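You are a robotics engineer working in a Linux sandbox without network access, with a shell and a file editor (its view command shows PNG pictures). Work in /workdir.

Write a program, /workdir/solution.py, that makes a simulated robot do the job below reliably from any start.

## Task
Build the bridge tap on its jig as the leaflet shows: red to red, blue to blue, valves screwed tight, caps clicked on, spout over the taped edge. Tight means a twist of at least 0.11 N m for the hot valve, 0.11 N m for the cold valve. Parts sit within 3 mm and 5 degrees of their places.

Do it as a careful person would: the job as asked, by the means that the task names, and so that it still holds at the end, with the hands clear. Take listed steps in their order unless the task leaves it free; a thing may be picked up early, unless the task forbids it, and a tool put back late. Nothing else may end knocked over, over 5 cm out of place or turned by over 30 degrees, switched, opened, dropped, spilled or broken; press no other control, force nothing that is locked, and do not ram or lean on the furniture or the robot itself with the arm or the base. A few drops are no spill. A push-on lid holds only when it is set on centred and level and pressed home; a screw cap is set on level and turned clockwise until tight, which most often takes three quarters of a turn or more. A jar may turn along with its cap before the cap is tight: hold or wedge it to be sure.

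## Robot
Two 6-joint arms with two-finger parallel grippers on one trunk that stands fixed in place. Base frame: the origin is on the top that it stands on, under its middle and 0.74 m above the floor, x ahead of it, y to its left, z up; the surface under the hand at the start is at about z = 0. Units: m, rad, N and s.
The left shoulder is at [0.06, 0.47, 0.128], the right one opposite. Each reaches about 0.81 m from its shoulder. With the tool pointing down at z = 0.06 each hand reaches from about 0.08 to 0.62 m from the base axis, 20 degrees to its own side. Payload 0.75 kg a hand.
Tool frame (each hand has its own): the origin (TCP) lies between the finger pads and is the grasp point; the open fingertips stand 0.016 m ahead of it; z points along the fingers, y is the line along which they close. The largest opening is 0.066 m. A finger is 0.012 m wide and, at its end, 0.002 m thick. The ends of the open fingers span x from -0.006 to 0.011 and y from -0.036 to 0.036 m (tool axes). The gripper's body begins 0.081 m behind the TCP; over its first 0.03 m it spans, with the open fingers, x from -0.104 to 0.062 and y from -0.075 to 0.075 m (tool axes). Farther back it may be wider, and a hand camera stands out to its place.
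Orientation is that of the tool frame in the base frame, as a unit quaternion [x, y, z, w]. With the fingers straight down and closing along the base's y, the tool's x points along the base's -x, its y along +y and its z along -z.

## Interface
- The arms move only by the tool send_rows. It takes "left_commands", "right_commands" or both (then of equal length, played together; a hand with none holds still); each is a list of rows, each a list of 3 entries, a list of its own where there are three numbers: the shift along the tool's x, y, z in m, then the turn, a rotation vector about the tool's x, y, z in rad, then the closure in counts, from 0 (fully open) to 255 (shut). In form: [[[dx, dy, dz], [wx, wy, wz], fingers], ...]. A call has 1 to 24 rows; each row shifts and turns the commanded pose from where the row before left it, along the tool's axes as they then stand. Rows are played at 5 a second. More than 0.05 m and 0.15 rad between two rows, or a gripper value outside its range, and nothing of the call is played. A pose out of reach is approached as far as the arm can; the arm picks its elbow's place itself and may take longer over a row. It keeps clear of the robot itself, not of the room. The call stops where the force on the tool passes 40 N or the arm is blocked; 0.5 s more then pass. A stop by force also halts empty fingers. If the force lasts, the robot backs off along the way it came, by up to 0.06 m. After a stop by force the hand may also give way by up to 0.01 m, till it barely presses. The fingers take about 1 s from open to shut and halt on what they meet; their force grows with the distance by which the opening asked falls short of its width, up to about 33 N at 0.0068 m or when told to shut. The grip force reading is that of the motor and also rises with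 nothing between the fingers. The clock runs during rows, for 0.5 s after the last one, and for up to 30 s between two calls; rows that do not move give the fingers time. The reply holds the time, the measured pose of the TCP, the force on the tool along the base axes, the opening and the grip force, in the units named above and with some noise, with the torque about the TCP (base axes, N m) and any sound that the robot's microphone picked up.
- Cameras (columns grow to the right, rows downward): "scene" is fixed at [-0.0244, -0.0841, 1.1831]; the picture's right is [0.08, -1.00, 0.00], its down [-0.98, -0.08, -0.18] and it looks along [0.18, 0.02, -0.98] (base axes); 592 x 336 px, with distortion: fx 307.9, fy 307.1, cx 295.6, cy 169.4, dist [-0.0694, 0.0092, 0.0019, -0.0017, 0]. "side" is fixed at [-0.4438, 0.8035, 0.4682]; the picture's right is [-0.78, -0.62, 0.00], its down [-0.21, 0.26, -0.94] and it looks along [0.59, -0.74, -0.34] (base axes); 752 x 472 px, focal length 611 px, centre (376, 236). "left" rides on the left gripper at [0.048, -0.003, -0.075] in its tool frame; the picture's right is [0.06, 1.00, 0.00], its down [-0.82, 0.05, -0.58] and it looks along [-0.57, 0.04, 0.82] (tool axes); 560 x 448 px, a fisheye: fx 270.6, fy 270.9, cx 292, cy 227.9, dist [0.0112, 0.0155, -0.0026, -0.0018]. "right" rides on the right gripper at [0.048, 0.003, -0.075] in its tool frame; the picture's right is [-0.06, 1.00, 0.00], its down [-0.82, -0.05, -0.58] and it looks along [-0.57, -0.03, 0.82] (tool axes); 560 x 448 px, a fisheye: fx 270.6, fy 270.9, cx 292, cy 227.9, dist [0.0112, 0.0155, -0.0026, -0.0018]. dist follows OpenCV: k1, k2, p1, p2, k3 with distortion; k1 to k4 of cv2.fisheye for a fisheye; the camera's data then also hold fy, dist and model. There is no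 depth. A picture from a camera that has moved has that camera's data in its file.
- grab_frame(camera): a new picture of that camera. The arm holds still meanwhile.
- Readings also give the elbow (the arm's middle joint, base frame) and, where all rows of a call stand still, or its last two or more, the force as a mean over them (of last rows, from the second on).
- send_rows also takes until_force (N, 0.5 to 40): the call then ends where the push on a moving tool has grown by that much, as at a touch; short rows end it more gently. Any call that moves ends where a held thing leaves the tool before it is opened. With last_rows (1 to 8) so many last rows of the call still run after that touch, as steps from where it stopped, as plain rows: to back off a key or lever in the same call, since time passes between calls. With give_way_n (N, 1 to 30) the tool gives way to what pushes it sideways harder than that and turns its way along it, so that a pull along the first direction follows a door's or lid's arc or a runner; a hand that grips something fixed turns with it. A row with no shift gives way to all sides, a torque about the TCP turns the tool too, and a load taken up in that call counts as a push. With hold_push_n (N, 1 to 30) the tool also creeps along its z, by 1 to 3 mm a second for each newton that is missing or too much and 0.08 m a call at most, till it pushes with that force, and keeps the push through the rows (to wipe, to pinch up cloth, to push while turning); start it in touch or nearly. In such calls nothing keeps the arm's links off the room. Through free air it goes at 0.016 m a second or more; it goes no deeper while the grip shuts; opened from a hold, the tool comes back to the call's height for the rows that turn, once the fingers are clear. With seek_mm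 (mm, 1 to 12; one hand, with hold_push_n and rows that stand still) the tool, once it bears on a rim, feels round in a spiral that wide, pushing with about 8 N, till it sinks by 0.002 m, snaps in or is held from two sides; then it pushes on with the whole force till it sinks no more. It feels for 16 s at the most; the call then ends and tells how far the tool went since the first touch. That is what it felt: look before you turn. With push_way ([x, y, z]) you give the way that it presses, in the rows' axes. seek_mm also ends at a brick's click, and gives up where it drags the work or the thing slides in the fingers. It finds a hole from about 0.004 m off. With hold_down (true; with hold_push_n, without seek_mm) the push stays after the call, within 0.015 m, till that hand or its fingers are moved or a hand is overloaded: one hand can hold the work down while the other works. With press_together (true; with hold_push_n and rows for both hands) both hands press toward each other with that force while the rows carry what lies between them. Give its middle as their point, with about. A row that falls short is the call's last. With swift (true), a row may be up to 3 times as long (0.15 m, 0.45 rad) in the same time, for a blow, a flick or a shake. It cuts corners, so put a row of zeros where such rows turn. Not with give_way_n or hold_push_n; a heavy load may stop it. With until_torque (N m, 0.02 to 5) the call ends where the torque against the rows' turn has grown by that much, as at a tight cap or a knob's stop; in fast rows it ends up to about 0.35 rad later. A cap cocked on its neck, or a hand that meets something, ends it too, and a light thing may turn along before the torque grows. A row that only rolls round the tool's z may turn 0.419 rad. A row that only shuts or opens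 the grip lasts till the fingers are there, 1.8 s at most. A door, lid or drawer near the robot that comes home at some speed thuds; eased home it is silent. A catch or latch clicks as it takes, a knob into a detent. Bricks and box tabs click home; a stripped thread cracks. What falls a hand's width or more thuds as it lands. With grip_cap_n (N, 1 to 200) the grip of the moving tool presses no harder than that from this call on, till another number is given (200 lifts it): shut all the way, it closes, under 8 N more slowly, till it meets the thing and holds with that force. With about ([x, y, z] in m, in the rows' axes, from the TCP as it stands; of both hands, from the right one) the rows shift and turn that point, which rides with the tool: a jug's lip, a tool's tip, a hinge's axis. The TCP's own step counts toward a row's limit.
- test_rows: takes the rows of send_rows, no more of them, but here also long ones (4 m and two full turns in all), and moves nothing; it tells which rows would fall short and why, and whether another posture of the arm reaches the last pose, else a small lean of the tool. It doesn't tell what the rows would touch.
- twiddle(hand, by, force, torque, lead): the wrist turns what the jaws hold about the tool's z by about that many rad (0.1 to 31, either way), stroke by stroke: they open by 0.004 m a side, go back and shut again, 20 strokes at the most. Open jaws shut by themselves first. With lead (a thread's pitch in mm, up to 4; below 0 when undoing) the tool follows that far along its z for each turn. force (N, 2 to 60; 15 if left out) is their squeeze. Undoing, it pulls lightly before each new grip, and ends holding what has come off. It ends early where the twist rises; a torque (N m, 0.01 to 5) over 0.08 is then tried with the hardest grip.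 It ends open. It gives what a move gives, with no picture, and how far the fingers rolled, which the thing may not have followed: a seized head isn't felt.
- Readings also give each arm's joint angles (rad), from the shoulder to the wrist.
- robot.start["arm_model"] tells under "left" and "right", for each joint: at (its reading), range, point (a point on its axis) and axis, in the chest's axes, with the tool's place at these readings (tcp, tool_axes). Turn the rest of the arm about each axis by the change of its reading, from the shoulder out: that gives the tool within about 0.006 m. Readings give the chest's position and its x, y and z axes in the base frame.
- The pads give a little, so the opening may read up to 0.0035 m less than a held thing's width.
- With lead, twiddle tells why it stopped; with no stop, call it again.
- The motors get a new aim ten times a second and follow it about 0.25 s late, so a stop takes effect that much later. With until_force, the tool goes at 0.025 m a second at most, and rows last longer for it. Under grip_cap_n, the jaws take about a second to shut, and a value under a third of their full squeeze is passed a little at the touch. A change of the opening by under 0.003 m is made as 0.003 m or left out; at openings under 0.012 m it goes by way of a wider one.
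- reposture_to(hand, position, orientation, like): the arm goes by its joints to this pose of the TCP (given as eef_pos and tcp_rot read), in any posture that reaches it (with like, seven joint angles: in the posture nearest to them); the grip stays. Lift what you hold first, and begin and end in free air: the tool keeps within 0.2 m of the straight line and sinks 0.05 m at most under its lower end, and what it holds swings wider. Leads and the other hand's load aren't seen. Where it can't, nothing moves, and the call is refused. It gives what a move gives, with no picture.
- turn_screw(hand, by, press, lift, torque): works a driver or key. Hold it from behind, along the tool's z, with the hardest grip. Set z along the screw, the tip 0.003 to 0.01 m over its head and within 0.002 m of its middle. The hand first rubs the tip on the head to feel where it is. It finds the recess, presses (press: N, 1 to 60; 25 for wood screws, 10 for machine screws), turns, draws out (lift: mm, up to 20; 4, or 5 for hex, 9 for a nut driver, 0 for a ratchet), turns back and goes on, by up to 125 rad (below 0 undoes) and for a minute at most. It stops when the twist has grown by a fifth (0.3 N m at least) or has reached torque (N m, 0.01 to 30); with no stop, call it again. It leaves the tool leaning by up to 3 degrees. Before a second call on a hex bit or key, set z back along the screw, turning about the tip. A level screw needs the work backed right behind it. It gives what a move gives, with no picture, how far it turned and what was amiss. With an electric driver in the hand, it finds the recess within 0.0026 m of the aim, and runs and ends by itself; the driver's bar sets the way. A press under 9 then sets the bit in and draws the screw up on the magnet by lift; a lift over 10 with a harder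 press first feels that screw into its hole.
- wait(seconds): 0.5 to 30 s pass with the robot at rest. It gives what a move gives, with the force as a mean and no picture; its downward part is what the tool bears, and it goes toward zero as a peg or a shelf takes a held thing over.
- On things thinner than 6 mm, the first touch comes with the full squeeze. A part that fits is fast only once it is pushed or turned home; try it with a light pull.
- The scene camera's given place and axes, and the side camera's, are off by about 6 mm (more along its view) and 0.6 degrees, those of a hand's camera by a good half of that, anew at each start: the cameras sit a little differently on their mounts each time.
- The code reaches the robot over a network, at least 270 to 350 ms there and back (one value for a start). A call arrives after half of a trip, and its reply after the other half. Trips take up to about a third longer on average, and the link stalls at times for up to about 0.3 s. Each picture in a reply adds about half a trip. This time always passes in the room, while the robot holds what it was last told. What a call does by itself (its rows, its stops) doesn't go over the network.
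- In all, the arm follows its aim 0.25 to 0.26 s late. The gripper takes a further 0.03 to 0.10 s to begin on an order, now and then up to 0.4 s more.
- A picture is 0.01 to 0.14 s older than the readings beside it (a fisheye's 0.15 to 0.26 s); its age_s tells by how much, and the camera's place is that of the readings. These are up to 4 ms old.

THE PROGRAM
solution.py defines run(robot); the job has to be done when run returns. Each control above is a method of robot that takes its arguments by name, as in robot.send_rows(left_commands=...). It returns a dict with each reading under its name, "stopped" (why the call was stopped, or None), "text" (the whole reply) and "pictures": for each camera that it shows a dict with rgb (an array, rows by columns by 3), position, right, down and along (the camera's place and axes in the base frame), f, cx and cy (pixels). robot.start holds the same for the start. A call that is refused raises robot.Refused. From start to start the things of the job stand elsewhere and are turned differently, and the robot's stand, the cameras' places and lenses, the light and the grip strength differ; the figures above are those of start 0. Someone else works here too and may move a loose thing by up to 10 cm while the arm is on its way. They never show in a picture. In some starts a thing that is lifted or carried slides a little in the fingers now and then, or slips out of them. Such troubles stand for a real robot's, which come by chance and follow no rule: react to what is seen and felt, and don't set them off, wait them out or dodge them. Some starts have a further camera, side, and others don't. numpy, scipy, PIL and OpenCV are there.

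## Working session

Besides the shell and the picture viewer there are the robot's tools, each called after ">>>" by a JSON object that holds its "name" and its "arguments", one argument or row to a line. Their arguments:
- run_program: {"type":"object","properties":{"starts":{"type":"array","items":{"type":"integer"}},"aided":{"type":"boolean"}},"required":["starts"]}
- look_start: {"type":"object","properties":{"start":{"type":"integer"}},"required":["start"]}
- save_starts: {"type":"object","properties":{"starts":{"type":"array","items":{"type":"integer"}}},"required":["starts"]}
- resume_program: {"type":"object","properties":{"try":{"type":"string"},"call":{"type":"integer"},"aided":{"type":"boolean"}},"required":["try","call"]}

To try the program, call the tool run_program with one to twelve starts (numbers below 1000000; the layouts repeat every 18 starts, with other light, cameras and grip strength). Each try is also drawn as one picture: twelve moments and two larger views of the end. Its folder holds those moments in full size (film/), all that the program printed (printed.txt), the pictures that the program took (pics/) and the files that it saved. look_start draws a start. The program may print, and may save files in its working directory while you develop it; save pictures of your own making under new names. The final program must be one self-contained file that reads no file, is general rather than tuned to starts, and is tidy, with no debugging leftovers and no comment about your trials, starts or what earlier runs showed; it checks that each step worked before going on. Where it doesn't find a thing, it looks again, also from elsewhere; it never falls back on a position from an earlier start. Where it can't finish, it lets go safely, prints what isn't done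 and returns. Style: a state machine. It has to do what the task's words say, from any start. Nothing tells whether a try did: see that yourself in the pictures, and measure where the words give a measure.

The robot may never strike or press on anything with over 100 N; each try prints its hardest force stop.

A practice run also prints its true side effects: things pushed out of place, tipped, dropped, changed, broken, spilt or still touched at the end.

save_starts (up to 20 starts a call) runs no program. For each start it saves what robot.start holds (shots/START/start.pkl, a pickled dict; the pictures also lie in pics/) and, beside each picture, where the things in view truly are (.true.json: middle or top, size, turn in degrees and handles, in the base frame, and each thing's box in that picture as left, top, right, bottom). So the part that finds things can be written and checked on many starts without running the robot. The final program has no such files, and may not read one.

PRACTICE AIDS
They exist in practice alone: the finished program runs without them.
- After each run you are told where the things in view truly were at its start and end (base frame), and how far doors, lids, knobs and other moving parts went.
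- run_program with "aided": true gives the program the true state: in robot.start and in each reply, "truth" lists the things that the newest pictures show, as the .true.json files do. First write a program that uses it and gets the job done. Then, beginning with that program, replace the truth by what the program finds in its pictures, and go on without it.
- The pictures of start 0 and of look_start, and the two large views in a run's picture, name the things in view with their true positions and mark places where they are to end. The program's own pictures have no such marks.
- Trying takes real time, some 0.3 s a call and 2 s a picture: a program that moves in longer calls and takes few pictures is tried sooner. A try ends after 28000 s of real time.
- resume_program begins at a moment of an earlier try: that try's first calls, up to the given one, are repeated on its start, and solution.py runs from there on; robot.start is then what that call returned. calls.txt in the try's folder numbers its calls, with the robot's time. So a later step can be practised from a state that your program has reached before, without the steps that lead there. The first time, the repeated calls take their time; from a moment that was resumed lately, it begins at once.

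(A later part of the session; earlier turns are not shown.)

>>> {"name": "run_program", "arguments": {
  "starts": [93,104,98,90,97,102,103,107,91,106,95,101]
}}

```text
start 93: the program ran to its end; ended at 1351 s after 614 calls; force stops 0; side effects: none; picture: runs/023_start93/film.png
truly, at the start (base frame, m): tap body middle [0.163, 0.297, 0.061], turned 8.0 degrees; base flange middle [0.433, 0.072, 0.008], turned 41.0 degrees; valve shroud middle [0.293, 0.459, 0.012], turned 138.0 degrees; cross handle middle [0.245, -0.148, 0.008], turned 45.0 degrees; base flange middle [0.35, 0.369, 0.008], turned 18.0 degrees; valve shroud middle [0.091, 0.229, 0.012], turned 157.0 degrees; cross handle middle [0.059, -0.149, 0.008], turned 20.0 degrees; bearing ring middle [0.131, -0.007, 0.005], turned 8.0 degrees; swan-neck spout middle [0.36, -0.239, 0.116], turned -88.0 degrees; hot valve middle [0.119, 0.016, 0.011], turned 110.0 degrees; red index cap middle [0.175, -0.056, 0.007], turned -157.0 degrees; cold valve middle [0.565, -0.22, 0.01], turned 95.0 degrees; blue index cap middle [0.252, -0.306, 0.007], turned 144.0 degrees; parts board middle [0.376, -0.183, 0.025], turned -87.0 degrees; leaflet middle [0.599, 0.083, 0.133], turned -88.0 degrees
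truly, at the end (base frame, m): tap body middle [0.29, 0.099, 0.107], turned -90.0 degrees; base flange middle [0.29, 0.01, 0.038], turned 25.0 degrees; valve shroud middle [0.29, 0.19, 0.153], turned 91.0 degrees; cross handle middle [0.29, 0.19, 0.172], turned 90.0 degrees; base flange middle [0.29, 0.19, 0.038], turned -11.0 degrees; valve shroud middle [0.29, 0.009, 0.153], turned 37.0 degrees; cross handle middle [0.29, 0.009, 0.172], turned 0.0 degrees; bearing ring middle [0.29, 0.1, 0.136], turned -8.0 degrees; swan-neck spout middle [0.233, 0.098, 0.235], turned -88.0 degrees; hot valve middle [0.29, 0.189, 0.156], turned -133.0 degrees; red index cap middle [0.29, 0.189, 0.187], turned -119.0 degrees; blue index cap middle [0.29, 0.009, 0.187], turned -156.0 degrees

start 104: the program ran to its end; ended at 1283 s after 652 calls; force stops 0; side effects: none; picture: runs/023_start104/film.png
truly, at the start (base frame, m): tap body middle [0.435, 0.297, 0.061], turned -60.0 degrees; base flange middle [0.221, 0.158, 0.008], turned -86.0 degrees; valve shroud middle [0.225, 0.349, 0.012], turned 131.0 degrees; cross handle middle [0.206, -0.054, 0.008], turned -43.0 degrees; base flange middle [0.418, 0.46, 0.008], turned 129.0 degrees; valve shroud middle [0.061, 0.16, 0.012], turned 153.0 degrees; cross handle middle [0.473, 0.1, 0.008], turned -96.0 degrees; bearing ring middle [0.327, 0.379, 0.005], turned 151.0 degrees; swan-neck spout middle [0.41, -0.25, 0.116], turned -103.0 degrees; hot valve middle [0.486, -0.024, 0.01], turned -155.0 degrees; red index cap middle [0.3, -0.165, 0.007], turned -114.0 degrees; cold valve middle [0.134, -0.086, 0.01], turned -99.0 degrees; blue index cap middle [0.26, -0.35, 0.007], turned -157.0 degrees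; parts board middle [0.44, -0.2, 0.025], turned -103.0 degrees; leaflet middle [0.644, 0.221, 0.133], turned -87.0 degrees
truly, at the end (base frame, m): tap body middle [0.34, 0.1, 0.107], turned -90.0 degrees; base flange middle [0.34, 0.01, 0.038], turned -132.0 degrees; valve shroud middle [0.34, 0.189, 0.153], turned -91.0 degrees; cross handle middle [0.34, 0.01, 0.172], turned 1.0 degrees; base flange middle [0.34, 0.19, 0.038], turned 65.0 degrees; valve shroud middle [0.34, 0.01, 0.153], turned -176.0 degrees; cross handle middle [0.34, 0.19, 0.172], turned -90.0 degrees; bearing ring middle [0.34, 0.1, 0.136], turned 107.0 degrees; swan-neck spout middle [0.283, 0.1, 0.235], turned -90.0 degrees; hot valve middle [0.34, 0.19, 0.156], turned -112.0 degrees; red index cap middle [0.34, 0.19, 0.187], turned -84.0 degrees; cold valve middle [0.34, 0.01, 0.156], turned 162.0 degrees; blue index cap middle [0.34, 0.01, 0.187], turned 8.0 degrees
valve (blue): the fingers do not find the valve's flats
spout: the part does not go on

start 98: the program ran to its end; ended at 1397 s after 627 calls; force stops 0; side effects: none; picture: runs/023_start98/film.png
truly, at the start (base frame, m): tap body middle [0.405, 0.318, 0.061], turned 81.0 degrees; base flange middle [0.304, 0.253, 0.008], turned 159.0 degrees; valve shroud middle [0.128, 0.035, 0.012], turned -178.0 degrees; cross handle middle [0.138, -0.222, 0.008], turned 78.0 degrees; base flange middle [0.146, 0.142, 0.008], turned -101.0 degrees; valve shroud middle [0.146, -0.026, 0.012], turned -153.0 degrees; cross handle middle [0.03, -0.264, 0.008], turned -163.0 degrees; bearing ring middle [0.123, -0.099, 0.005], turned 92.0 degrees; swan-neck spout middle [0.378, -0.392, 0.116], turned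 -89.0 degrees; hot valve middle [0.211, -0.092, 0.01], turned -98.0 degrees; red index cap middle [0.337, -0.195, 0.007], turned 11.0 degrees; cold valve middle [0.441, -0.172, 0.01], turned -136.0 degrees; blue index cap middle [0.207, -0.22, 0.007], turned 144.0 degrees; parts board middle [0.395, -0.337, 0.025], turned -89.0 degrees; leaflet middle [0.594, -0.004, 0.133], turned -90.0 degrees
truly, at the end (base frame, m): tap body middle [0.29, 0.0, 0.107], turned -90.0 degrees; base flange middle [0.29, 0.09, 0.038], turned 144.0 degrees; valve shroud middle [0.29, 0.09, 0.153], turned -163.0 degrees; cross handle middle [0.29, 0.09, 0.172], turned -180.0 degrees; base flange middle [0.29, -0.09, 0.038], turned -114.0 degrees; valve shroud middle [0.29, -0.09, 0.153], turned -167.0 degrees; cross handle middle [0.29, -0.09, 0.172], turned 0.0 degrees; bearing ring middle [0.29, 0.0, 0.136], turned 77.0 degrees; swan-neck spout middle [0.233, -0.001, 0.235], turned -88.0 degrees; hot valve middle [0.29, 0.09, 0.156], turned 74.0 degrees; red index cap middle [0.29, 0.09, 0.187], turned -37.0 degrees; cold valve middle [0.29, -0.09, 0.156], turned 165.0 degrees; blue index cap middle [0.29, -0.09, 0.187], turned 115.0 degrees; parts board middle [0.395, -0.337, 0.025], turned -89.0 degrees

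start 90: the program ran to its end; ended at 1376 s after 637 calls; force stops 0; side effects: none; picture: runs/023_start90/film.png
truly, at the start (base frame, m): tap body middle [0.386, 0.35, 0.061], turned -87.0 degrees; base flange middle [0.139, 0.264, 0.008], turned 154.0 degrees; valve shroud middle [0.065, 0.078, 0.012], turned 46.0 degrees; cross handle middle [0.169, -0.023, 0.008], turned 148.0 degrees; base flange middle [0.144, 0.162, 0.008], turned -130.0 degrees; valve shroud middle [0.416, 0.004, 0.012], turned -153.0 degrees; cross handle middle [0.035, -0.281, 0.008], turned -93.0 degrees; bearing ring middle [0.082, 0.352, 0.005], turned -122.0 degrees; swan-neck spout middle [0.23, -0.311, 0.116], turned -97.0 degrees; hot valve middle [0.408, -0.157, 0.01], turned 30.0 degrees; red index cap middle [0.455, -0.379, 0.007], turned -109.0 degrees; cold valve middle [0.181, 0.065, 0.01], turned -98.0 degrees; blue index cap middle [0.427, 0.063, 0.007], turned -105.0 degrees; parts board middle [0.255, -0.259, 0.025], turned -97.0 degrees; leaflet middle [0.601, 0.118, 0.133], turned -88.0 degrees
truly, at the end (base frame, m): tap body middle [0.29, 0.05, 0.107], turned -90.0 degrees; base flange middle [0.29, 0.14, 0.038], turned 169.0 degrees; valve shroud middle [0.29, 0.14, 0.153], turned 76.0 degrees; cross handle middle [0.29, 0.139, 0.172], turned -180.0 degrees; base flange middle [0.29, -0.04, 0.038], turned -115.0 degrees; valve shroud middle [0.29, -0.04, 0.153], turned -137.0 degrees; cross handle middle [0.291, -0.041, 0.172], turned -1.0 degrees; bearing ring middle [0.291, 0.05, 0.136], turned 30.0 degrees; swan-neck spout middle [0.234, 0.048, 0.235], turned -88.0 degrees; hot valve middle [0.29, 0.14, 0.156], turned -44.0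 degrees; red index cap middle [0.29, 0.14, 0.187], turned -36.0 degrees; cold valve middle [0.29, -0.04, 0.156], turned 120.0 degrees; blue index cap middle [0.29, -0.04, 0.187], turned -126.0 degrees; parts board middle [0.254, -0.26, 0.025], turned -98.0 degrees
valve (red): the part is not between the fingers

start 97: the program ran to its end; ended at 1131 s after 548 calls; force stops 0; side effects: none; picture: runs/023_start97/film.png
truly, at the start (base frame, m): tap body middle [0.025, 0.21, 0.061], turned -72.0 degrees; base flange middle [0.354, 0.161, 0.008], turned 49.0 degrees; valve shroud middle [0.247, 0.16, 0.012], turned 109.0 degrees; cross handle middle [0.229, -0.377, 0.008], turned 107.0 degrees; base flange middle [0.198, 0.264, 0.008], turned -114.0 degrees; valve shroud middle [0.151, -0.03, 0.012], turned -144.0 degrees; cross handle middle [0.387, -0.116, 0.008], turned 171.0 degrees; bearing ring middle [0.422, 0.056, 0.005], turned -44.0 degrees; swan-neck spout middle [0.393, -0.411, 0.116], turned -100.0 degrees; hot valve middle [0.396, -0.208, 0.01], turned -11.0 degrees; red index cap middle [0.192, -0.187, 0.007], turned 93.0 degrees; cold valve middle [0.432, -0.033, 0.01], turned 63.0 degrees; blue index cap middle [0.084, 0.039, 0.007], turned 145.0 degrees; parts board middle [0.42, -0.36, 0.025], turned -99.0 degrees; leaflet middle [0.591, 0.051, 0.133], turned -91.0 degrees
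truly, at the end (base frame, m): tap body middle [0.29, -0.05, 0.107], turned -90.0 degrees; base flange middle [0.29, -0.14, 0.038], turned 107.0 degrees; valve shroud middle [0.29, 0.039, 0.153], turned 94.0 degrees; cross handle middle [0.29, -0.14, 0.172], turned -1.0 degrees; base flange middle [0.29, 0.04, 0.038], turned -114.0 degrees; valve shroud middle [0.29, -0.14, 0.153], turned -164.0 degrees; cross handle middle [0.29, 0.04, 0.172], turned 90.0 degrees; bearing ring middle [0.29, -0.05, 0.136], turned -45.0 degrees; swan-neck spout middle [0.233, -0.051, 0.235], turned -89.0 degrees; hot valve middle [0.29, 0.04, 0.156], turned -58.0 degrees; red index cap middle [0.29, 0.04, 0.187], turned 169.0 degrees; cold valve middle [0.29, -0.14, 0.156], turned 142.0 degrees; blue index cap middle [0.29, -0.14, 0.187], turned 129.0 degrees; parts board middle [0.419, -0.36, 0.025], turned -100.0 degrees
valve shroud (blue): the part is not between the fingers

start 102: the program ran to its end; ended at 1121 s after 573 calls; force stops 0; side effects: none; picture: runs/023_start102/film.png
truly, at the start (base frame, m): tap body middle [0.49, 0.089, 0.061], turned -83.0 degrees; base flange middle [0.137, 0.164, 0.008], turned -68.0 degrees; valve shroud middle [0.202, -0.094, 0.012], turned -16.0 degrees; cross handle middle [0.214, -0.413, 0.008], turned -97.0 degrees; base flange middle [0.335, 0.305, 0.008], turned -103.0 degrees; valve shroud middle [0.148, -0.011, 0.012], turned -102.0 degrees; cross handle middle [0.01, -0.168, 0.008], turned 36.0 degrees; bearing ring middle [0.305, 0.234, 0.005], turned 148.0 degrees; swan-neck spout middle [0.476, -0.374, 0.116], turned -61.0 degrees; hot valve middle [0.457, -0.129, 0.01], turned 103.0 degrees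; red index cap middle [0.228, -0.244, 0.007], turned 127.0 degrees; cold valve middle [0.307, -0.206, 0.01], turned -36.0 degrees; blue index cap middle [0.168, -0.248, 0.007], turned -18.0 degrees; parts board middle [0.465, -0.317, 0.025], turned -61.0 degrees
truly, at the end (base frame, m): tap body middle [0.34, -0.001, 0.107], turned -90.0 degrees; base flange middle [0.34, -0.09, 0.038], turned 169.0 degrees; valve shroud middle [0.34, -0.09, 0.153], turned -30.0 degrees; cross handle middle [0.34, -0.09, 0.172], turned -180.0 degrees; base flange middle [0.34, 0.09, 0.038], turned -103.0 degrees; valve shroud middle [0.34, 0.089, 0.153], turned -72.0 degrees; cross handle middle [0.34, 0.09, 0.172], turned 91.0 degrees; bearing ring middle [0.34, 0.0, 0.136], turned 134.0 degrees; swan-neck spout middle [0.283, -0.001, 0.235], turned -90.0 degrees; hot valve middle [0.34, 0.089, 0.156], turned -164.0 degrees; red index cap middle [0.34, 0.089, 0.187], turned 22.0 degrees; cold valve middle [0.34, -0.091, 0.156], turned -56.0 degrees; blue index cap middle [0.34, -0.091, 0.187], turned -27.0 degrees; parts board middle [0.466, -0.318, 0.025], turned -61.0 degrees
base flange (blue): the part is not between the fingers

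start 103: the program ran to its end; ended at 1199 s after 562 calls; force stops 0; side effects: none; picture: runs/023_start103/film.png
truly, at the start (base frame, m): tap body middle [0.387, 0.279, 0.061], turned 125.0 degrees; base flange middle [0.143, 0.351, 0.008], turned -33.0 degrees; valve shroud middle [0.226, 0.271, 0.012], turned -51.0 degrees; cross handle middle [0.44, -0.075, 0.008], turned 74.0 degrees; base flange middle [0.07, 0.126, 0.008], turned 133.0 degrees; valve shroud middle [0.173, 0.037, 0.012], turned 64.0 degrees; cross handle middle [0.222, -0.285, 0.008], turned 17.0 degrees; bearing ring middle [0.484, 0.038, 0.005], turned 153.0 degrees; swan-neck spout middle [0.487, -0.355, 0.116], turned -76.0 degrees; hot valve middle [0.505, -0.131, 0.01], turned -91.0 degrees; red index cap middle [0.244, -0.176, 0.007], turned 49.0 degrees; cold valve middle [0.176, -0.206, 0.01], turned 8.0 degrees; blue index cap middle [0.253, -0.074, 0.007], turned -48.0 degrees; parts board middle [0.491, -0.297, 0.025], turned -75.0 degrees; leaflet middle [0.635, 0.172, 0.133], turned -94.0 degrees
truly, at the end (base frame, m): tap body middle [0.34, 0.0, 0.107], turned -90.0 degrees; base flange middle [0.34, 0.09, 0.038], turned 39.0 degrees; valve shroud middle [0.34, 0.089, 0.153], turned -66.0 degrees; cross handle middle [0.339, 0.09, 0.172], turned 89.0 degrees; base flange middle [0.34, -0.09, 0.038], turned 103.0 degrees; valve shroud middle [0.339, -0.09, 0.153], turned 49.0 degrees; cross handle middle [0.339, -0.09, 0.172], turned 1.0 degrees; bearing ring middle [0.339, 0.0, 0.136], turned 136.0 degrees; swan-neck spout middle [0.283, -0.001, 0.235], turned -89.0 degrees; hot valve middle [0.34, 0.09, 0.156], turned -150.0 degrees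; red index cap middle [0.34, 0.09, 0.187], turned 131.0 degrees; cold valve middle [0.34, -0.09, 0.156], turned -58.0 degrees; blue index cap middle [0.34, -0.09, 0.187], turned -49.0 degrees; parts board middle [0.489, -0.298, 0.025], turned -76.0 degrees
cross handle (red): the fingers do not get round the part

start 107: the program ran to its end; ended at 1415 s after 648 calls; force stops 0; side effects: none; picture: runs/023_start107/film.png
truly, at the start (base frame, m): tap body middle [0.508, 0.344, 0.061], turned 10.0 degrees; base flange middle [0.347, 0.258, 0.008], turned 122.0 degrees; valve shroud middle [0.232, 0.075, 0.012], turned 16.0 degrees; cross handle middle [0.198, -0.174, 0.008], turned -6.0 degrees; base flange middle [0.237, 0.171, 0.008], turned -124.0 degrees; valve shroud middle [0.162, 0.116, 0.012], turned -120.0 degrees; cross handle middle [0.124, -0.342, 0.008], turned 114.0 degrees; bearing ring middle [0.448, 0.081, 0.005], turned -54.0 degrees; swan-neck spout middle [0.458, -0.351, 0.116], turned -124.0 degrees; hot valve middle [0.009, -0.117, 0.01], turned 28.0 degrees; red index cap middle [0.454, -0.101, 0.007], turned 140.0 degrees; cold valve middle [0.204, -0.04, 0.01], turned -42.0 degrees; blue index cap middle [0.351, -0.197, 0.007], turned 157.0 degrees; parts board middle [0.503, -0.315, 0.025], turned -124.0 degrees; leaflet middle [0.638, 0.054, 0.133], turned -92.0 degrees
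truly, at the end (base frame, m): tap body middle [0.34, 0.0, 0.107], turned -90.0 degrees; base flange middle [0.34, 0.09, 0.038], turned 171.0 degrees; valve shroud middle [0.34, -0.09, 0.153], turned 16.0 degrees; cross handle middle [0.34, 0.09, 0.172], turned -180.0 degrees; base flange middle [0.34, -0.09, 0.038], turned 172.0 degrees; valve shroud middle [0.34, 0.09, 0.153], turned -105.0 degrees; cross handle middle [0.34, -0.09, 0.172], turned 0.0 degrees; bearing ring middle [0.34, -0.001, 0.136], turned -75.0 degrees; swan-neck spout middle [0.284, -0.003, 0.235], turned -87.0 degrees; red index cap middle [0.34, 0.09, 0.187], turned 92.0 degrees; cold valve middle [0.34, -0.09, 0.156], turned 108.0 degrees; blue index cap middle [0.34, -0.09, 0.187], turned 155.0 degrees; parts board middle [0.502, -0.315, 0.025], turned -124.0 degrees
cross handle (red): the left arm did not arrive (stopped in row 6 (left hand): the held thing left the tool; the commanded pose is now the measured one)
bearing ring: the part is not where it was

start 91: the program ran to its end; ended at 1165 s after 533 calls; force stops 0; side effects: none; picture: runs/023_start91/film.png
truly, at the start (base frame, m): tap body middle [0.278, 0.263, 0.061], turned -105.0 degrees; base flange middle [0.094, 0.309, 0.008], turned -166.0 degrees; valve shroud middle [0.379, -0.091, 0.012], turned -111.0 degrees; cross handle middle [0.023, -0.287, 0.008], turned -113.0 degrees; base flange middle [0.11, 0.228, 0.008], turned 43.0 degrees; valve shroud middle [0.403, 0.275, 0.012], turned -37.0 degrees; cross handle middle [0.169, -0.352, 0.008], turned -167.0 degrees; bearing ring middle [0.015, 0.127, 0.005], turned -149.0 degrees; swan-neck spout middle [0.312, -0.395, 0.116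], turned -90.0 degrees; hot valve middle [0.367, -0.17, 0.01], turned -177.0 degrees; red index cap middle [0.134, 0.035, 0.007], turned 23.0 degrees; blue index cap middle [0.139, -0.287, 0.007], turned 44.0 degrees; parts board middle [0.33, -0.34, 0.025], turned -90.0 degrees; leaflet middle [0.557, -0.021, 0.133], turned -92.0 degrees
truly, at the end (base frame, m): tap body middle [0.24, -0.05, 0.107], turned -90.0 degrees; base flange middle [0.24, 0.04, 0.038], turned -81.0 degrees; valve shroud middle [0.24, -0.14, 0.153], turned -98.0 degrees; cross handle middle [0.24, 0.039, 0.172], turned 0.0 degrees; base flange middle [0.24, -0.14, 0.038], turned -157.0 degrees; valve shroud middle [0.24, 0.039, 0.153], turned -67.0 degrees; cross handle middle [0.24, -0.14, 0.172], turned -90.0 degrees; bearing ring middle [0.24, -0.051, 0.136], turned 166.0 degrees; swan-neck spout middle [0.183, -0.053, 0.235], turned -87.0 degrees; hot valve middle [0.24, 0.04, 0.156], turned -43.0 degrees; red index cap middle [0.24, 0.04, 0.187], turned -6.0 degrees; blue index cap middle [0.24, -0.14, 0.187], turned 175.0 degrees; parts board middle [0.33, -0.341, 0.025], turned -90.0 degrees; mug middle [0.6, -0.65, 0.048], turned -160.0 degrees

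start 106: the program ran to its end; ended at 1265 s after 652 calls; force stops 0; side effects: none; picture: runs/023_start106/film.png
truly, at the start (base frame, m): tap body middle [0.432, 0.278, 0.061], turned 128.0 degrees; base flange middle [0.478, 0.028, 0.008], turned 125.0 degrees; valve shroud middle [0.133, -0.125, 0.012], turned 127.0 degrees; cross handle middle [0.242, -0.272, 0.008], turned -128.0 degrees; base flange middle [0.215, 0.188, 0.008], turned 25.0 degrees; valve shroud middle [0.49, 0.109, 0.012], turned -147.0 degrees; cross handle middle [0.248, -0.178, 0.008], turned 80.0 degrees; bearing ring middle [0.201, 0.027, 0.005], turned -43.0 degrees; swan-neck spout middle [0.412, -0.345, 0.116], turned -90.0 degrees; hot valve middle [0.368, -0.164, 0.01], turned 174.0 degrees; red index cap middle [0.395, -0.423, 0.007], turned 58.0 degrees; cold valve middle [0.506, -0.075, 0.01], turned -79.0 degrees; blue index cap middle [0.264, -0.417, 0.007], turned 61.0 degrees; parts board middle [0.43, -0.29, 0.025], turned -90.0 degrees; leaflet middle [0.65, 0.172, 0.133], turned -93.0 degrees
truly, at the end (base frame, m): tap body middle [0.34, 0.0, 0.107], turned -90.0 degrees; base flange middle [0.34, -0.09, 0.038], turned 107.0 degrees; valve shroud middle [0.34, -0.09, 0.153], turned 99.0 degrees; cross handle middle [0.34, -0.09, 0.172], turned -90.0 degrees; base flange middle [0.34, 0.09, 0.038], turned 38.0 degrees; valve shroud middle [0.34, 0.089, 0.153], turned -163.0 degrees; cross handle middle [0.34, 0.089, 0.172], turned -179.0 degrees; bearing ring middle [0.34, 0.0, 0.136], turned -28.0 degrees; swan-neck spout middle [0.283, 0.0, 0.235], turned -90.0 degrees; hot valve middle [0.34, 0.09, 0.156], turned -85.0 degrees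; red index cap middle [0.34, 0.09, 0.187], turned 15.0 degrees; cold valve middle [0.34, -0.09, 0.156], turned -57.0 degrees; blue index cap middle [0.34, -0.09, 0.187], turned -102.0 degrees; parts board middle [0.431, -0.291, 0.025], turned -90.0 degrees

start 95: the program ran to its end; ended at 1216 s after 577 calls; force stops 0; side effects: none; picture: runs/023_start95/film.png
truly, at the start (base frame, m): tap body middle [0.495, 0.411, 0.061], turned 6.0 degrees; base flange middle [0.169, 0.021, 0.008], turned -9.0 degrees; valve shroud middle [0.119, 0.168, 0.012], turned -61.0 degrees; cross handle middle [0.285, -0.265, 0.008], turned -92.0 degrees; base flange middle [0.232, 0.2, 0.008], turned 26.0 degrees; valve shroud middle [0.295, 0.341, 0.012], turned 160.0 degrees; cross handle middle [0.076, -0.196, 0.008], turned -154.0 degrees; bearing ring middle [0.198, 0.092, 0.005], turned -53.0 degrees; swan-neck spout middle [0.395, -0.336, 0.116], turned -94.0 degrees; hot valve middle [0.478, -0.44, 0.01], turned 14.0 degrees; red index cap middle [0.199, -0.288, 0.007], turned 0.0 degrees; cold valve middle [0.237, -0.08, 0.01], turned 32.0 degrees; blue index cap middle [0.442, 0.084, 0.007], turned -135.0 degrees; parts board middle [0.416, -0.282, 0.025], turned -93.0 degrees; leaflet middle [0.654, 0.035, 0.133], turned -92.0 degrees
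truly, at the end (base frame, m): tap body middle [0.34, -0.001, 0.107], turned -90.0 degrees; base flange middle [0.34, -0.09, 0.038], turned -25.0 degrees; valve shroud middle [0.34, -0.09, 0.153], turned -91.0 degrees; cross handle middle [0.34, -0.09, 0.172], turned 90.0 degrees; base flange middle [0.34, 0.09, 0.038], turned 26.0 degrees; valve shroud middle [0.34, 0.089, 0.153], turned 132.0 degrees; cross handle middle [0.34, 0.089, 0.172], turned -178.0 degrees; bearing ring middle [0.34, 0.0, 0.136], turned -51.0 degrees; swan-neck spout middle [0.283, -0.001, 0.235], turned -89.0 degrees; hot valve middle [0.34, 0.089, 0.156], turned -75.0 degrees; red index cap middle [0.34, 0.089, 0.187], turned 125.0 degrees; cold valve middle [0.34, -0.091, 0.156], turned 155.0 degrees; blue index cap middle [0.34, -0.091, 0.187], turned -61.0 degrees; parts board middle [0.416, -0.282, 0.025], turned -94.0 degrees
valve (red): the part is not where it was

start 101: the program ran to its end; ended at 1391 s after 648 calls; force stops 0; side effects: none; picture: runs/023_start101/film.png
truly, at the start (base frame, m): tap body middle [0.416, 0.396, 0.061], turned -111.0 degrees; base flange middle [0.478, 0.045, 0.008], turned -19.0 degrees; valve shroud middle [0.237, 0.2, 0.012], turned 12.0 degrees; cross handle middle [0.244, -0.213, 0.008], turned -116.0 degrees; base flange middle [0.226, 0.35, 0.008], turned 146.0 degrees; valve shroud middle [0.156, 0.002, 0.012], turned -7.0 degrees; cross handle middle [0.298, -0.304, 0.008], turned -107.0 degrees; bearing ring middle [0.225, 0.07, 0.005], turned -168.0 degrees; swan-neck spout middle [0.424, -0.361, 0.116], turned -85.0 degrees; hot valve middle [0.244, -0.407, 0.01], turned -120.0 degrees; red index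 cap middle [0.086, -0.245, 0.007], turned 134.0 degrees; cold valve middle [0.238, -0.023, 0.01], turned -44.0 degrees; blue index cap middle [0.12, -0.061, 0.007], turned 173.0 degrees; parts board middle [0.437, -0.304, 0.025], turned -85.0 degrees; leaflet middle [0.66, 0.067, 0.133], turned -91.0 degrees
truly, at the end (base frame, m): tap body middle [0.34, 0.0, 0.107], turned -90.0 degrees; base flange middle [0.34, -0.09, 0.038], turned -30.0 degrees; valve shroud middle [0.34, 0.09, 0.153], turned 27.0 degrees; cross handle middle [0.34, 0.09, 0.172], turned -88.0 degrees; base flange middle [0.34, 0.09, 0.038], turned 134.0 degrees; valve shroud middle [0.34, -0.09, 0.153], turned -20.0 degrees; cross handle middle [0.34, -0.09, 0.172], turned -178.0 degrees; bearing ring middle [0.34, 0.0, 0.136], turned 165.0 degrees; swan-neck spout middle [0.283, 0.0, 0.235], turned -90.0 degrees; hot valve middle [0.34, 0.09, 0.156], turned 164.0 degrees; red index cap middle [0.34, 0.09, 0.187], turned -139.0 degrees; cold valve middle [0.34, -0.09, 0.156], turned 125.0 degrees; blue index cap middle [0.34, -0.09, 0.187], turned 133.0 degrees; parts board middle [0.435, -0.305, 0.025], turned -85.0 degrees
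```

```bash
cd /workdir; for d in runs/023_*; do echo "== $d"; grep -h "TIGHTEN" $d/trace.txt | awk '{print $2, $(NF-2), $(NF-1)}' | tr '\n' ';'; echo " snaps: $(grep -c 'heard: snap' $d/trace.txt) sounds: $(grep -o "heard: [a-z ,]*" $d/trace.txt | grep -v snap | sort | uniq -c | tr '\n' ' ')"; done
```

```text
== runs/023_start101
True 0.26, 0.36];True 0.27, 0.38]; snaps: 2 sounds: 
== runs/023_start102
True 0.24, 0.31];True 0.29, 0.43]; snaps: 2 sounds: 
== runs/023_start103
True 0.24, 0.35];True 0.25, 0.37]; snaps: 2 sounds: 
== runs/023_start104
True 0.25, 0.38];True 0.28, 0.42]; snaps: 2 sounds: 
== runs/023_start106
False 0.26, 0.22];True [0.33, 0.37];True 0.34, 0.36]; snaps: 2 sounds: 
== runs/023_start107
True 0.25, 0.35];False 0.16, 0.17];True 0.23, 0.38]; snaps: 2 sounds: 
== runs/023_start90
True 0.28, 0.36];True 0.23, 0.34]; snaps: 2 sounds: 
== runs/023_start91
True 0.24, 0.37];True 0.22, 0.35]; snaps: 2 sounds: 
== runs/023_start93
True 0.26, 0.36];True 0.26, 0.31]; snaps: 2 sounds: 
== runs/023_start95
True 0.32, 0.4];True 0.31, 0.41]; snaps: 2 sounds: 
== runs/023_start97
True 0.22, 0.4];True 0.25, 0.38]; snaps: 2 sounds: 
== runs/023_start98
True 0.25, 0.37];True 0.24, 0.31]; snaps: 2 sounds: 
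```

```bash
cd /workdir && for s in 104 107; do echo "=== $s"; grep -n "TROUBLE" -B14 -A10 runs/023_start$s/trace.txt | cut -c1-175; done
```

```text
=== 104
205-[230 t=516] insert:valve (blue)
206-  #231 {'hold_push_n': 5} [] F=[-1.6, -0.5, 8.0] w=0.0208 z=0.155
207-  #232 fit valve 0.77 n=119 sur=0.3 d=[0.2 0.1 0.1] r=[ 0.1 -0.9 -0.4]
208-[232 t=519] release:valve (blue)
209-  foot-seat [ 0.3 -0.3  6.1] lean 1.0
210-[236 t=526] check:valve (blue)
211-  #237 fit assembly 0.75 n=643 sur=1.6 d=[-0.2  1.1  0.3] r=[ 0.2 -0.1 -0.1]
212-  #237 fit valve 0.78 n=133 sur=1.5 d=[ 0.  -0.1  5.8] r=[ 0.1 -0.6  0.6]
213-  #237 fit valve 0.78 n=133 sur=0.6 d=[-0.1 -0.1 -0.9] r=[ 0.2 -0.9  0.6]
214-  #237 fit valve 0.34 n=141 sur=0.6 d=[-0.1 -0.1 -1.5] r=[ 0.1 -0.8  0.4]
215-  CHECK seen [ 0.  -0.   5.8  0.2 -0.6  0.6] screw
216-[237 t=526] screw:valve (blue)
217-  #243 fit assembly 0.71 n=566 sur=0.9 d=[0.3 0.  0.2] r=[ 0.1 -0.1 -0. ]
218-  settle 4x [-0.6 -1.8  0.3] [-0.3  0.2 -5.7] [1.3 0.4 0.1]
219:  TROUBLE the fingers do not find the valve's flats
220-[255 t=570] check:valve (blue)
221-  #256 fit assembly 0.71 n=792 sur=1.6 d=[-0.4 -0.2  0.3] r=[-0.2 -0.1  0. ]
222-  #256 fit valve 0.67 n=134 sur=1.3 d=[0.2 0.1 5. ] r=[0.  0.7 0.2]
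223-  #256 fit valve 0.67 n=134 sur=0.6 d=[-0.   0.1 -1.7] r=[-0.   0.7  0.1]
224-  #256 fit valve 0.66 n=134 sur=2.0 d=[-0.2  0.  -8. ] r=[-0.   0.1 -0.2]
225-  CHECK seen [0.2 0.1 5.  0.  0.7 0.2] screw
226-[256 t=570] screw:valve (blue)
227-  #259 fit assembly 0.69 n=566 sur=1.0 d=[0.  0.1 0.3] r=[-0.  -0.1 -0. ]
228-  settle 4x [-0.4  0.7  6.2] [-0.2 -0.  -3.3] [0.3 0.5 0.6]
229-  settle 1x [ 0.6 -1.1 -1.4] [-0.4  0.2  0.7] [0.2 0.6 0.3]
--
578-[589 t=1172] enter:spout
579-  settle 1x [ 0.2  0.1 11.9] [-0.8  0.5  1.6] [ 0.   0.7 -0.9]
580-  #591 fit spout 0.52 n=95 sur=0.9 d=[-0.2 -1.9  0.1] r=[-3.7 -0.1 -0.1]
581-  #591 fit spout 0.47 n=103 sur=1.8 d=[-0.5 -0.6  3.1] r=[-3.2  0.2 -0.5]
582-  #591 fit spout 0.46 n=140 sur=2.0 d=[ 1.2 -5.3 -1.4] r=[-5.8 -0.8  2. ]
583-  entered insert depth 5.3 lean 3.7
584-[591 t=1175] insert:spout
585-  #594 {'hold_push_n': 5} [] F=[0.4, 4.6, 5.0] w=0.02 z=0.2121
586-  #595 {'hold_push_n': 12} [] F=[0.5, 1.8, 9.9] w=0.02 z=0.2119
587-  #596 {'hold_push_n': 1} [] F=[-1.6, 5.7, 2.6] w=0.0204 z=0.2119
588-  #597 fit spout 0.55 n=99 sur=1.1 d=[ 0.6 -2.1  0.1] r=[-2.  -0.5  1.5]
589-  #597 fit spout 0.46 n=114 sur=0.5 d=[-0.1  0.1  1. ] r=[-0.4  0.  -0.1]
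590-  #597 fit spout 0.45 n=144 sur=1.4 d=[ 1.8 -4.3 -0.9] r=[-3.3 -1.1  1.1]
591-[597 t=1186] withdraw:spout
592:  TROUBLE the part does not go on
593-[600 t=1192] align:spout
594-  #601 fit spout 0.59 n=96 sur=0.8 d=[-0.2  2.4 -0.6] r=[ 3.5  0.3 -0. ]
595-  #601 fit spout 0.56 n=103 sur=1.6 d=[-0.5  3.6  3.6] r=[ 4.5  0.8 -0.3]
596-  #601 fit spout 0.42 n=146 sur=1.2 d=[ 0.6  1.9 -2. ] r=[ 2.  -0.2 -0.2]
597-  #601 fit assembly 0.70 n=556 sur=1.1 d=[-0.4  0.1  0.5] r=[ 0.1 -0.   0.1]
598-  settle 2x [-1.4 -0.9  1.8] [-0.3 -0.2  0.2] [-0.2 -0.3  0.1]
599-[604 t=1198] enter:spout
600-  settle 1x [-0.3 -0.2 11.2] [ 0.  -0.4  2. ] [-1.2  0.2 -0.1]
601-  #606 fit spout 0.61 n=96 sur=0.2 d=[-0.2  0.1 -0.3] r=[ 0.1  0.3 -0. ]
602-  #606 fit spout 0.50 n=122 sur=0.7 d=[ 0.1 -0.3 -1.5] r=[-0.6  0.   0.3]
=== 107
363-  #435 fit cross handle 0.58 n=147 sur=0.5 d=[ 0.6  0.3 -0.2] r=[-0.2 -0.7 -0.1]
364-  #435 fit cross handle 0.57 n=147 sur=2.2 d=[0.7 0.5 5.3] r=[-0.1 -0.7  0. ]
365-  #435 fit cross handle 0.54 n=147 sur=4.3 d=[ 0.9  0.8 10.7] r=[ 0.2 -0.8  0.1]
366-  settle 1x [-0.2  0.6  6.9] [-1.1 -1.   0.4] [ 0.7 -0.3 -0.1]
367-[441 t=992] plan:cross handle (red)
368-  left tilt 10 price 0.3 final True w 21+15
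369-[441 t=992] approach:cross handle (red)
370-  #447 fit cross handle 0.62 n=191 sur=0.4 d=[-1.1 -0.7  0.2] r=[-0.  -0.   0.1]
371-[447 t=1011] grasp:cross handle (red)
372-  settle 1x [ 0.9 -0.1 -2.9] [0.  0.2 1.2] [ 0.4 -0.  -0.2]
373-  settle 1x [-1.   0.  -1.1] [ 0.2  0.1 -1.4] [-0.2  0.9  0. ]
374-  width 23.0 F [-0.7  2.2 -2.7]
375-[453 t=1022] bring:cross handle (red)
376-  #454 {} ['stopped in row 6 (left hand): the held thing left the tool'] F=[-0.3, 1.0, -2.7] w=0.0 z=0.1223
377:  TROUBLE the left arm did not arrive (stopped in row 6 (left hand): the held thing left the tool; the commanded pose is now the measured one)
378-[456 t=1028] search:cross handle (red)
379-  #459 view at [170.1   3.9 309.9] 331 spots 1 kinds 1.0 s
380-  #459 SEEN cross handle None [141.   -0.9   8. ] lean 0 merit 1.10 kept  
381-[459 t=1034] examine:cross handle (red)
382-  #461 view at [207.8 -58.3 168.7] 9 spots 6 kinds 1.8 s
383-  #461 fit cross handle 0.57 n=194 sur=0.2 d=[-0.1  0.1  0. ] r=[-0.   0.   1.4]
384-  #461 SEEN cross handle None [141.   -0.8   8. ] lean 0 merit 1.05 ignored  
385-  #461 SEEN cross handle None [140.9  -0.8   8. ] lean 0 merit 1.06 kept sure 
386-[461 t=1039] plan:cross handle (red)
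387-  left tilt 10 price 0.3 final True w 21+15
--
499-  settle 1x [-0.3 -0.5  3.6] [-0.5 -0.3  0.9] [ 0.4 -0.2  0.1]
500-  #567 fit index cap 0.67 n=48 sur=0.5 d=[-0.6 -0.6  0.8] r=[-0.8  0.5  0.1]
501-  entered insert depth 4.3 lean 0.3
502-[567 t=1246] insert:index cap (blue)
503-  #568 {'hold_push_n': 12} ['heard: snap'] F=[0.7, -0.1, 11.6] w=0.0175 z=0.1996
504-  #569 {'hold_push_n': 1} [] F=[1.3, 0.5, 3.4] w=0.0172 z=0.1996
505-[569 t=1252] release:index cap (blue)
506-  foot-seat [-1.  -0.6  1.4] lean 0.1
507-[573 t=1258] check:index cap (blue)
508-  CHECK seen click tick_off
509-[573 t=1258] plan:bearing ring
510-  left tilt 10 price 1.0 final True w 31+15
511-[573 t=1258] approach:bearing ring
512-  #578 fit bearing ring 0.12 n=103 sur=2.8 d=[ 11.4 -19.4   0.2] r=[ 0. -0.  0.]
513:  TROUBLE the part is not where it was
514-[579 t=1276] search:bearing ring
515-  #582 view at [470.7 163.4 306.9] 284 spots 1 kinds 0.1 s
516-  #582 SEEN bearing ring None [488.4 119.1   4.4] lean 0 merit 1.13 kept  
517-[582 t=1283] examine:bearing ring
518-  #584 view at [499.8 180.5 155.9] 9 spots 6 kinds 0.7 s
519-  #584 fit bearing ring 0.91 n=105 sur=0.1 d=[-0.4  0.7  0.1] r=[-0.  0. -0.]
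520-  #584 SEEN bearing ring None [488.  119.8   4.5] lean 0 merit 1.09 ignored  
521-  #584 SEEN bearing ring None [488.  119.8   4.6] lean 0 merit 1.09 kept sure 
522-[584 t=1286] plan:bearing ring
523-  left tilt 10 price 0.7 final True w 31+15
```

View /workdir/runs/023_start107/film.png

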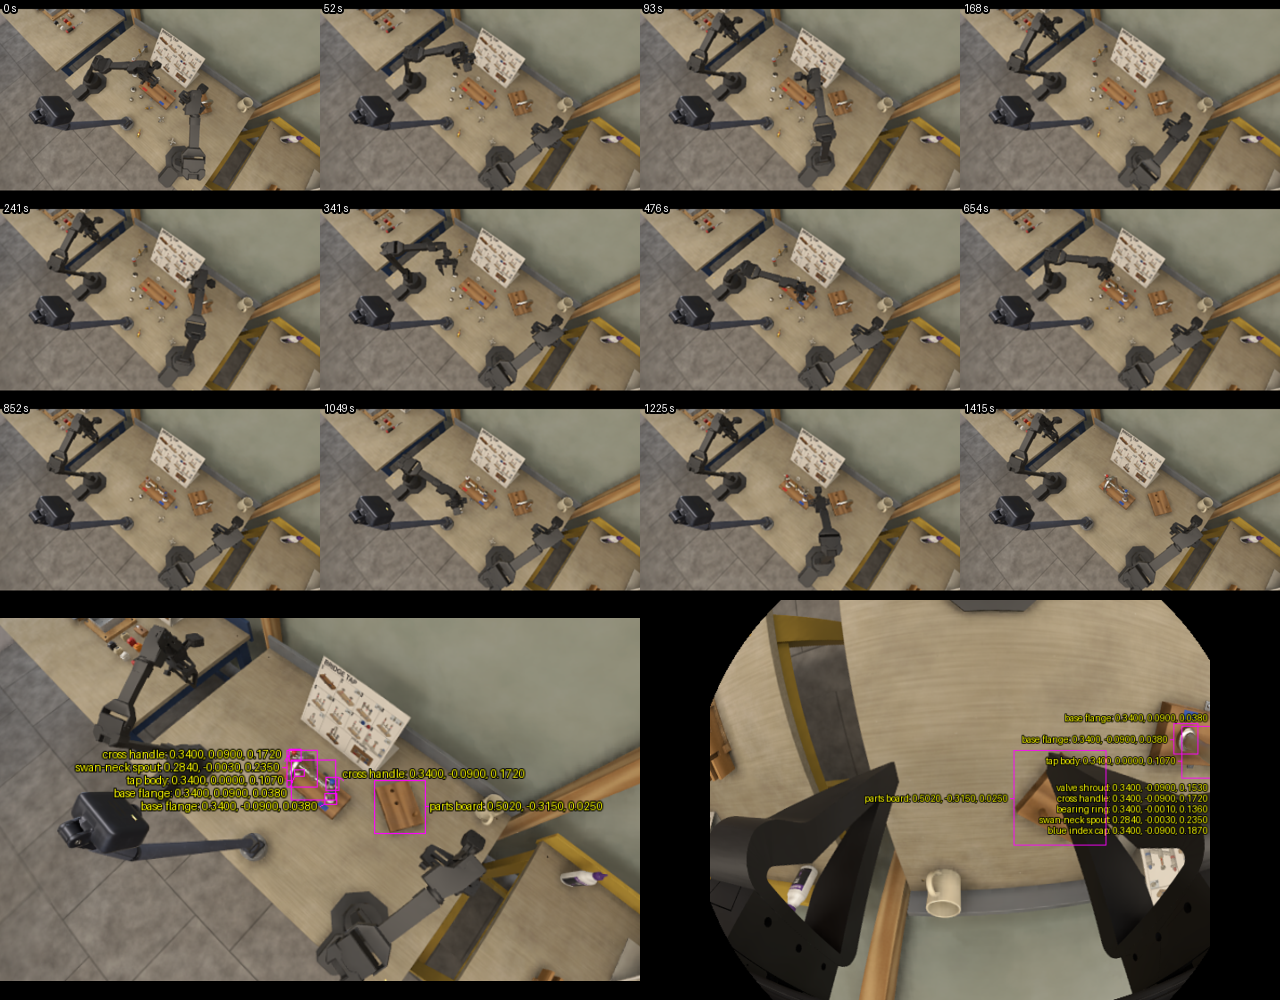

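```bash
cd /workdir && for d in runs/022_* runs/023_*; do echo "$d $(awk '/check:spout/{f=1} f&&/fit spout|CHECK/' $d/trace.txt | grep CHECK | cut -c1-150 | tr '\n' '|') :: $(awk '/release:spout|insert:spout/{f=1} f&&/settle/' $d/trace.txt | tail -1 | cut -c1-100)"; done
```

```text
runs/022_start73   CHECK seen [-0.3 -0.  -3.6  0.   1.5  0.2] choose TRUTH swan-neck spout [183. -51. 235.] [0.136, 0.333] yaw -89.0 tilt 2| ::   settle 0x [-0.   0.6  0. ] [-0.   0.6 -0. ] [-0.3 -0.4 -0.4]
runs/022_start74   CHECK seen [-0.1 -0.1 -3.3  0.1  1.5  1.5] choose TRUTH swan-neck spout [284.  -2. 235.] [0.136, 0.333] yaw -88.0 tilt 2| ::   settle 0x [-0.3  0.4  0. ] [-0.3  0.4  0. ] [ 0.  -0.2 -0.6]
runs/022_start76   CHECK seen [-0.  -0.1 -4.6  0.7  1.7  0.7] choose TRUTH swan-neck spout [234.  49. 235.] [0.136, 0.333] yaw -89.0 tilt 2| ::   settle 2x [-0.7  1.4  0. ] [-0.6  0.9  0. ] [ 0.2 -0.4 -0.3]
runs/022_start77   CHECK seen [-0.2  0.1 -3.6  0.   1.5 -0. ] choose TRUTH swan-neck spout [283.   0. 235.] [0.136, 0.333] yaw -89.0 tilt 2| ::   settle 2x [-0.4  1.2  0. ] [-0.4  1.1 -0. ] [ 0.  -0.1 -0.1]
runs/022_start78   CHECK seen [-0.2 -0.1 -4.2  0.4  1.6  0.5] choose TRUTH swan-neck spout [233.  49. 235.] [0.136, 0.333] yaw -89.0 tilt 2| ::   settle 2x [-0.7  0.6  0. ] [-0.6  0.4  0.1] [ 0.3 -0.5 -0. ]
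runs/022_start80  :: 
runs/022_start81   CHECK seen [-0.2 -0.  -3.2 -0.4  1.4  0.7] choose TRUTH swan-neck spout [283.  -2. 235.] [0.136, 0.333] yaw -88.0 tilt 2| ::   settle 0x [-0.3  0.7 -0. ] [-0.3  0.7 -0. ] [ 0.  -0.2 -0.4]
runs/022_start82   CHECK seen [-0.3 -0.1 -3.4 -0.   1.8 -0.3] choose TRUTH swan-neck spout [233.  50. 235.] [0.136, 0.333] yaw -90.0 tilt 2| ::   settle 1x [-0.4  0.8 -0. ] [-0.3  0.8  0. ] [ 1.1 -0.6 -0.3]
runs/022_start83   CHECK seen [-0.  -0.  -3.8  0.1  1.4 -0.8] choose TRUTH swan-neck spout [283.   0. 235.] [0.136, 0.333] yaw -90.0 tilt 2| ::   settle 0x [0.2 0.8 0. ] [0.2 0.8 0. ] [ 0.2 -0.  -0.1]
runs/022_start86   CHECK seen [-0.  -0.1 -4.4  0.6  1.5 -0.4] choose TRUTH swan-neck spout [283. 100. 235.] [0.136, 0.333] yaw -90.0 tilt 2| ::   settle 0x [ 0.3  0.8 -0. ] [ 0.3  0.8 -0. ] [-0.1 -0.2 -0.1]
runs/022_start87   CHECK seen [-0.2  0.  -4.  -0.1  1.3 -1. ] choose TRUTH swan-neck spout [283.   0. 235.] [0.136, 0.333] yaw -90.0 tilt 2| ::   settle 2x [0.9 0.7 0. ] [0.8 0.8 0. ] [-0.  -0.2 -0.3]
runs/022_start88   CHECK seen [-0.3 -0.1 -3.7  0.3  1.8 -0.1] choose TRUTH swan-neck spout [283.  -1. 235.] [0.136, 0.333] yaw -89.0 tilt 2| ::   settle 0x [-0.1  0.6  0. ] [-0.1  0.6 -0. ] [ 0.  -0.1 -0.4]
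runs/023_start101   CHECK seen [-0.1 -0.  -3.8  0.1  1.4 -0.9] tick_off| ::   settle 2x [0.2 0.9 0. ] [0.3 0.9 0. ] [ 0.1 -0.3 -0.2]
runs/023_start102   CHECK seen [ 0.2 -0.1 -4.   0.4  1.5 -0.1] tick_off| ::   settle 2x [0.8 1.  0. ] [ 0.4  0.7 -0. ] [ 0.9 -0.6 -0.3]
runs/023_start103   CHECK seen [-0.  -0.1 -4.1  0.4  1.2  0.4] tick_off| ::   settle 2x [0.3 1.2 0. ] [0.3 0.9 0. ] [ 1.8 -0.6 -0.1]
runs/023_start104   CHECK seen [-0.1  0.  -4.8  0.5  1.2 -0.9] tick_off| ::   settle 2x [-0.1  0.5  0. ] [0.3 0.8 0. ] [ 0.6 -0.9 -0.6]
runs/023_start106   CHECK seen [-0.1 -0.1 -3.7  0.3  1.8 -0.6] tick_off| ::   settle 2x [-0.5  1.  -0. ] [-0.3  0.9  0.1] [ 1.2 -0.9 -0.1]
runs/023_start107   CHECK seen [ 0.1 -0.1 -3.7  0.3  1.4  2. ] tick_off| ::   settle 2x [0.  1.1 0. ] [-0.2  0.9  0.1] [ 0.8 -0.6 -0.3]
runs/023_start90   CHECK seen [-0.1 -0.1 -3.5  0.2  1.6  1. ] tick_off| ::   settle 2x [0.  1.1 0. ] [-0.2  0.8  0.3] [ 1.2 -0.5 -0. ]
runs/023_start91   CHECK seen [ 0.  -0.  -3.3  0.1  1.3  2.1] tick_off| ::   settle 0x [-0.9  0.2  0. ] [-0.9  0.2 -0. ] [-0.2  0.   0.1]
runs/023_start93   CHECK seen [-0.2 -0.  -3.2 -0.   1.7  1.3] tick_off| ::   settle 2x [-1.2  1.3  0. ] [-1.1  1.  -0. ] [ 0.4 -0.1 -0.1]
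runs/023_start95   CHECK seen [-0.3 -0.  -3.2  0.2  1.8  0.4] tick_off| ::   settle 0x [ 0.6 -0.4  0. ] [ 0.6 -0.4 -0. ] [ 0.8 -0.  -0.2]
runs/023_start97   CHECK seen [-0.  -0.1 -3.7  0.2  1.7  0.2] tick_off| ::   settle 2x [-0.7  1.1  0. ] [-0.8  1.3 -0.1] [ 0.5  0.1 -0.1]
runs/023_start98   CHECK seen [-0.2 -0.1 -3.6  0.2  1.5  1.3] tick_off| ::   settle 2x [-0.8  1.1  0. ] [-0.8  0.9 -0. ] [ 0.1 -0.1  0. ]
```

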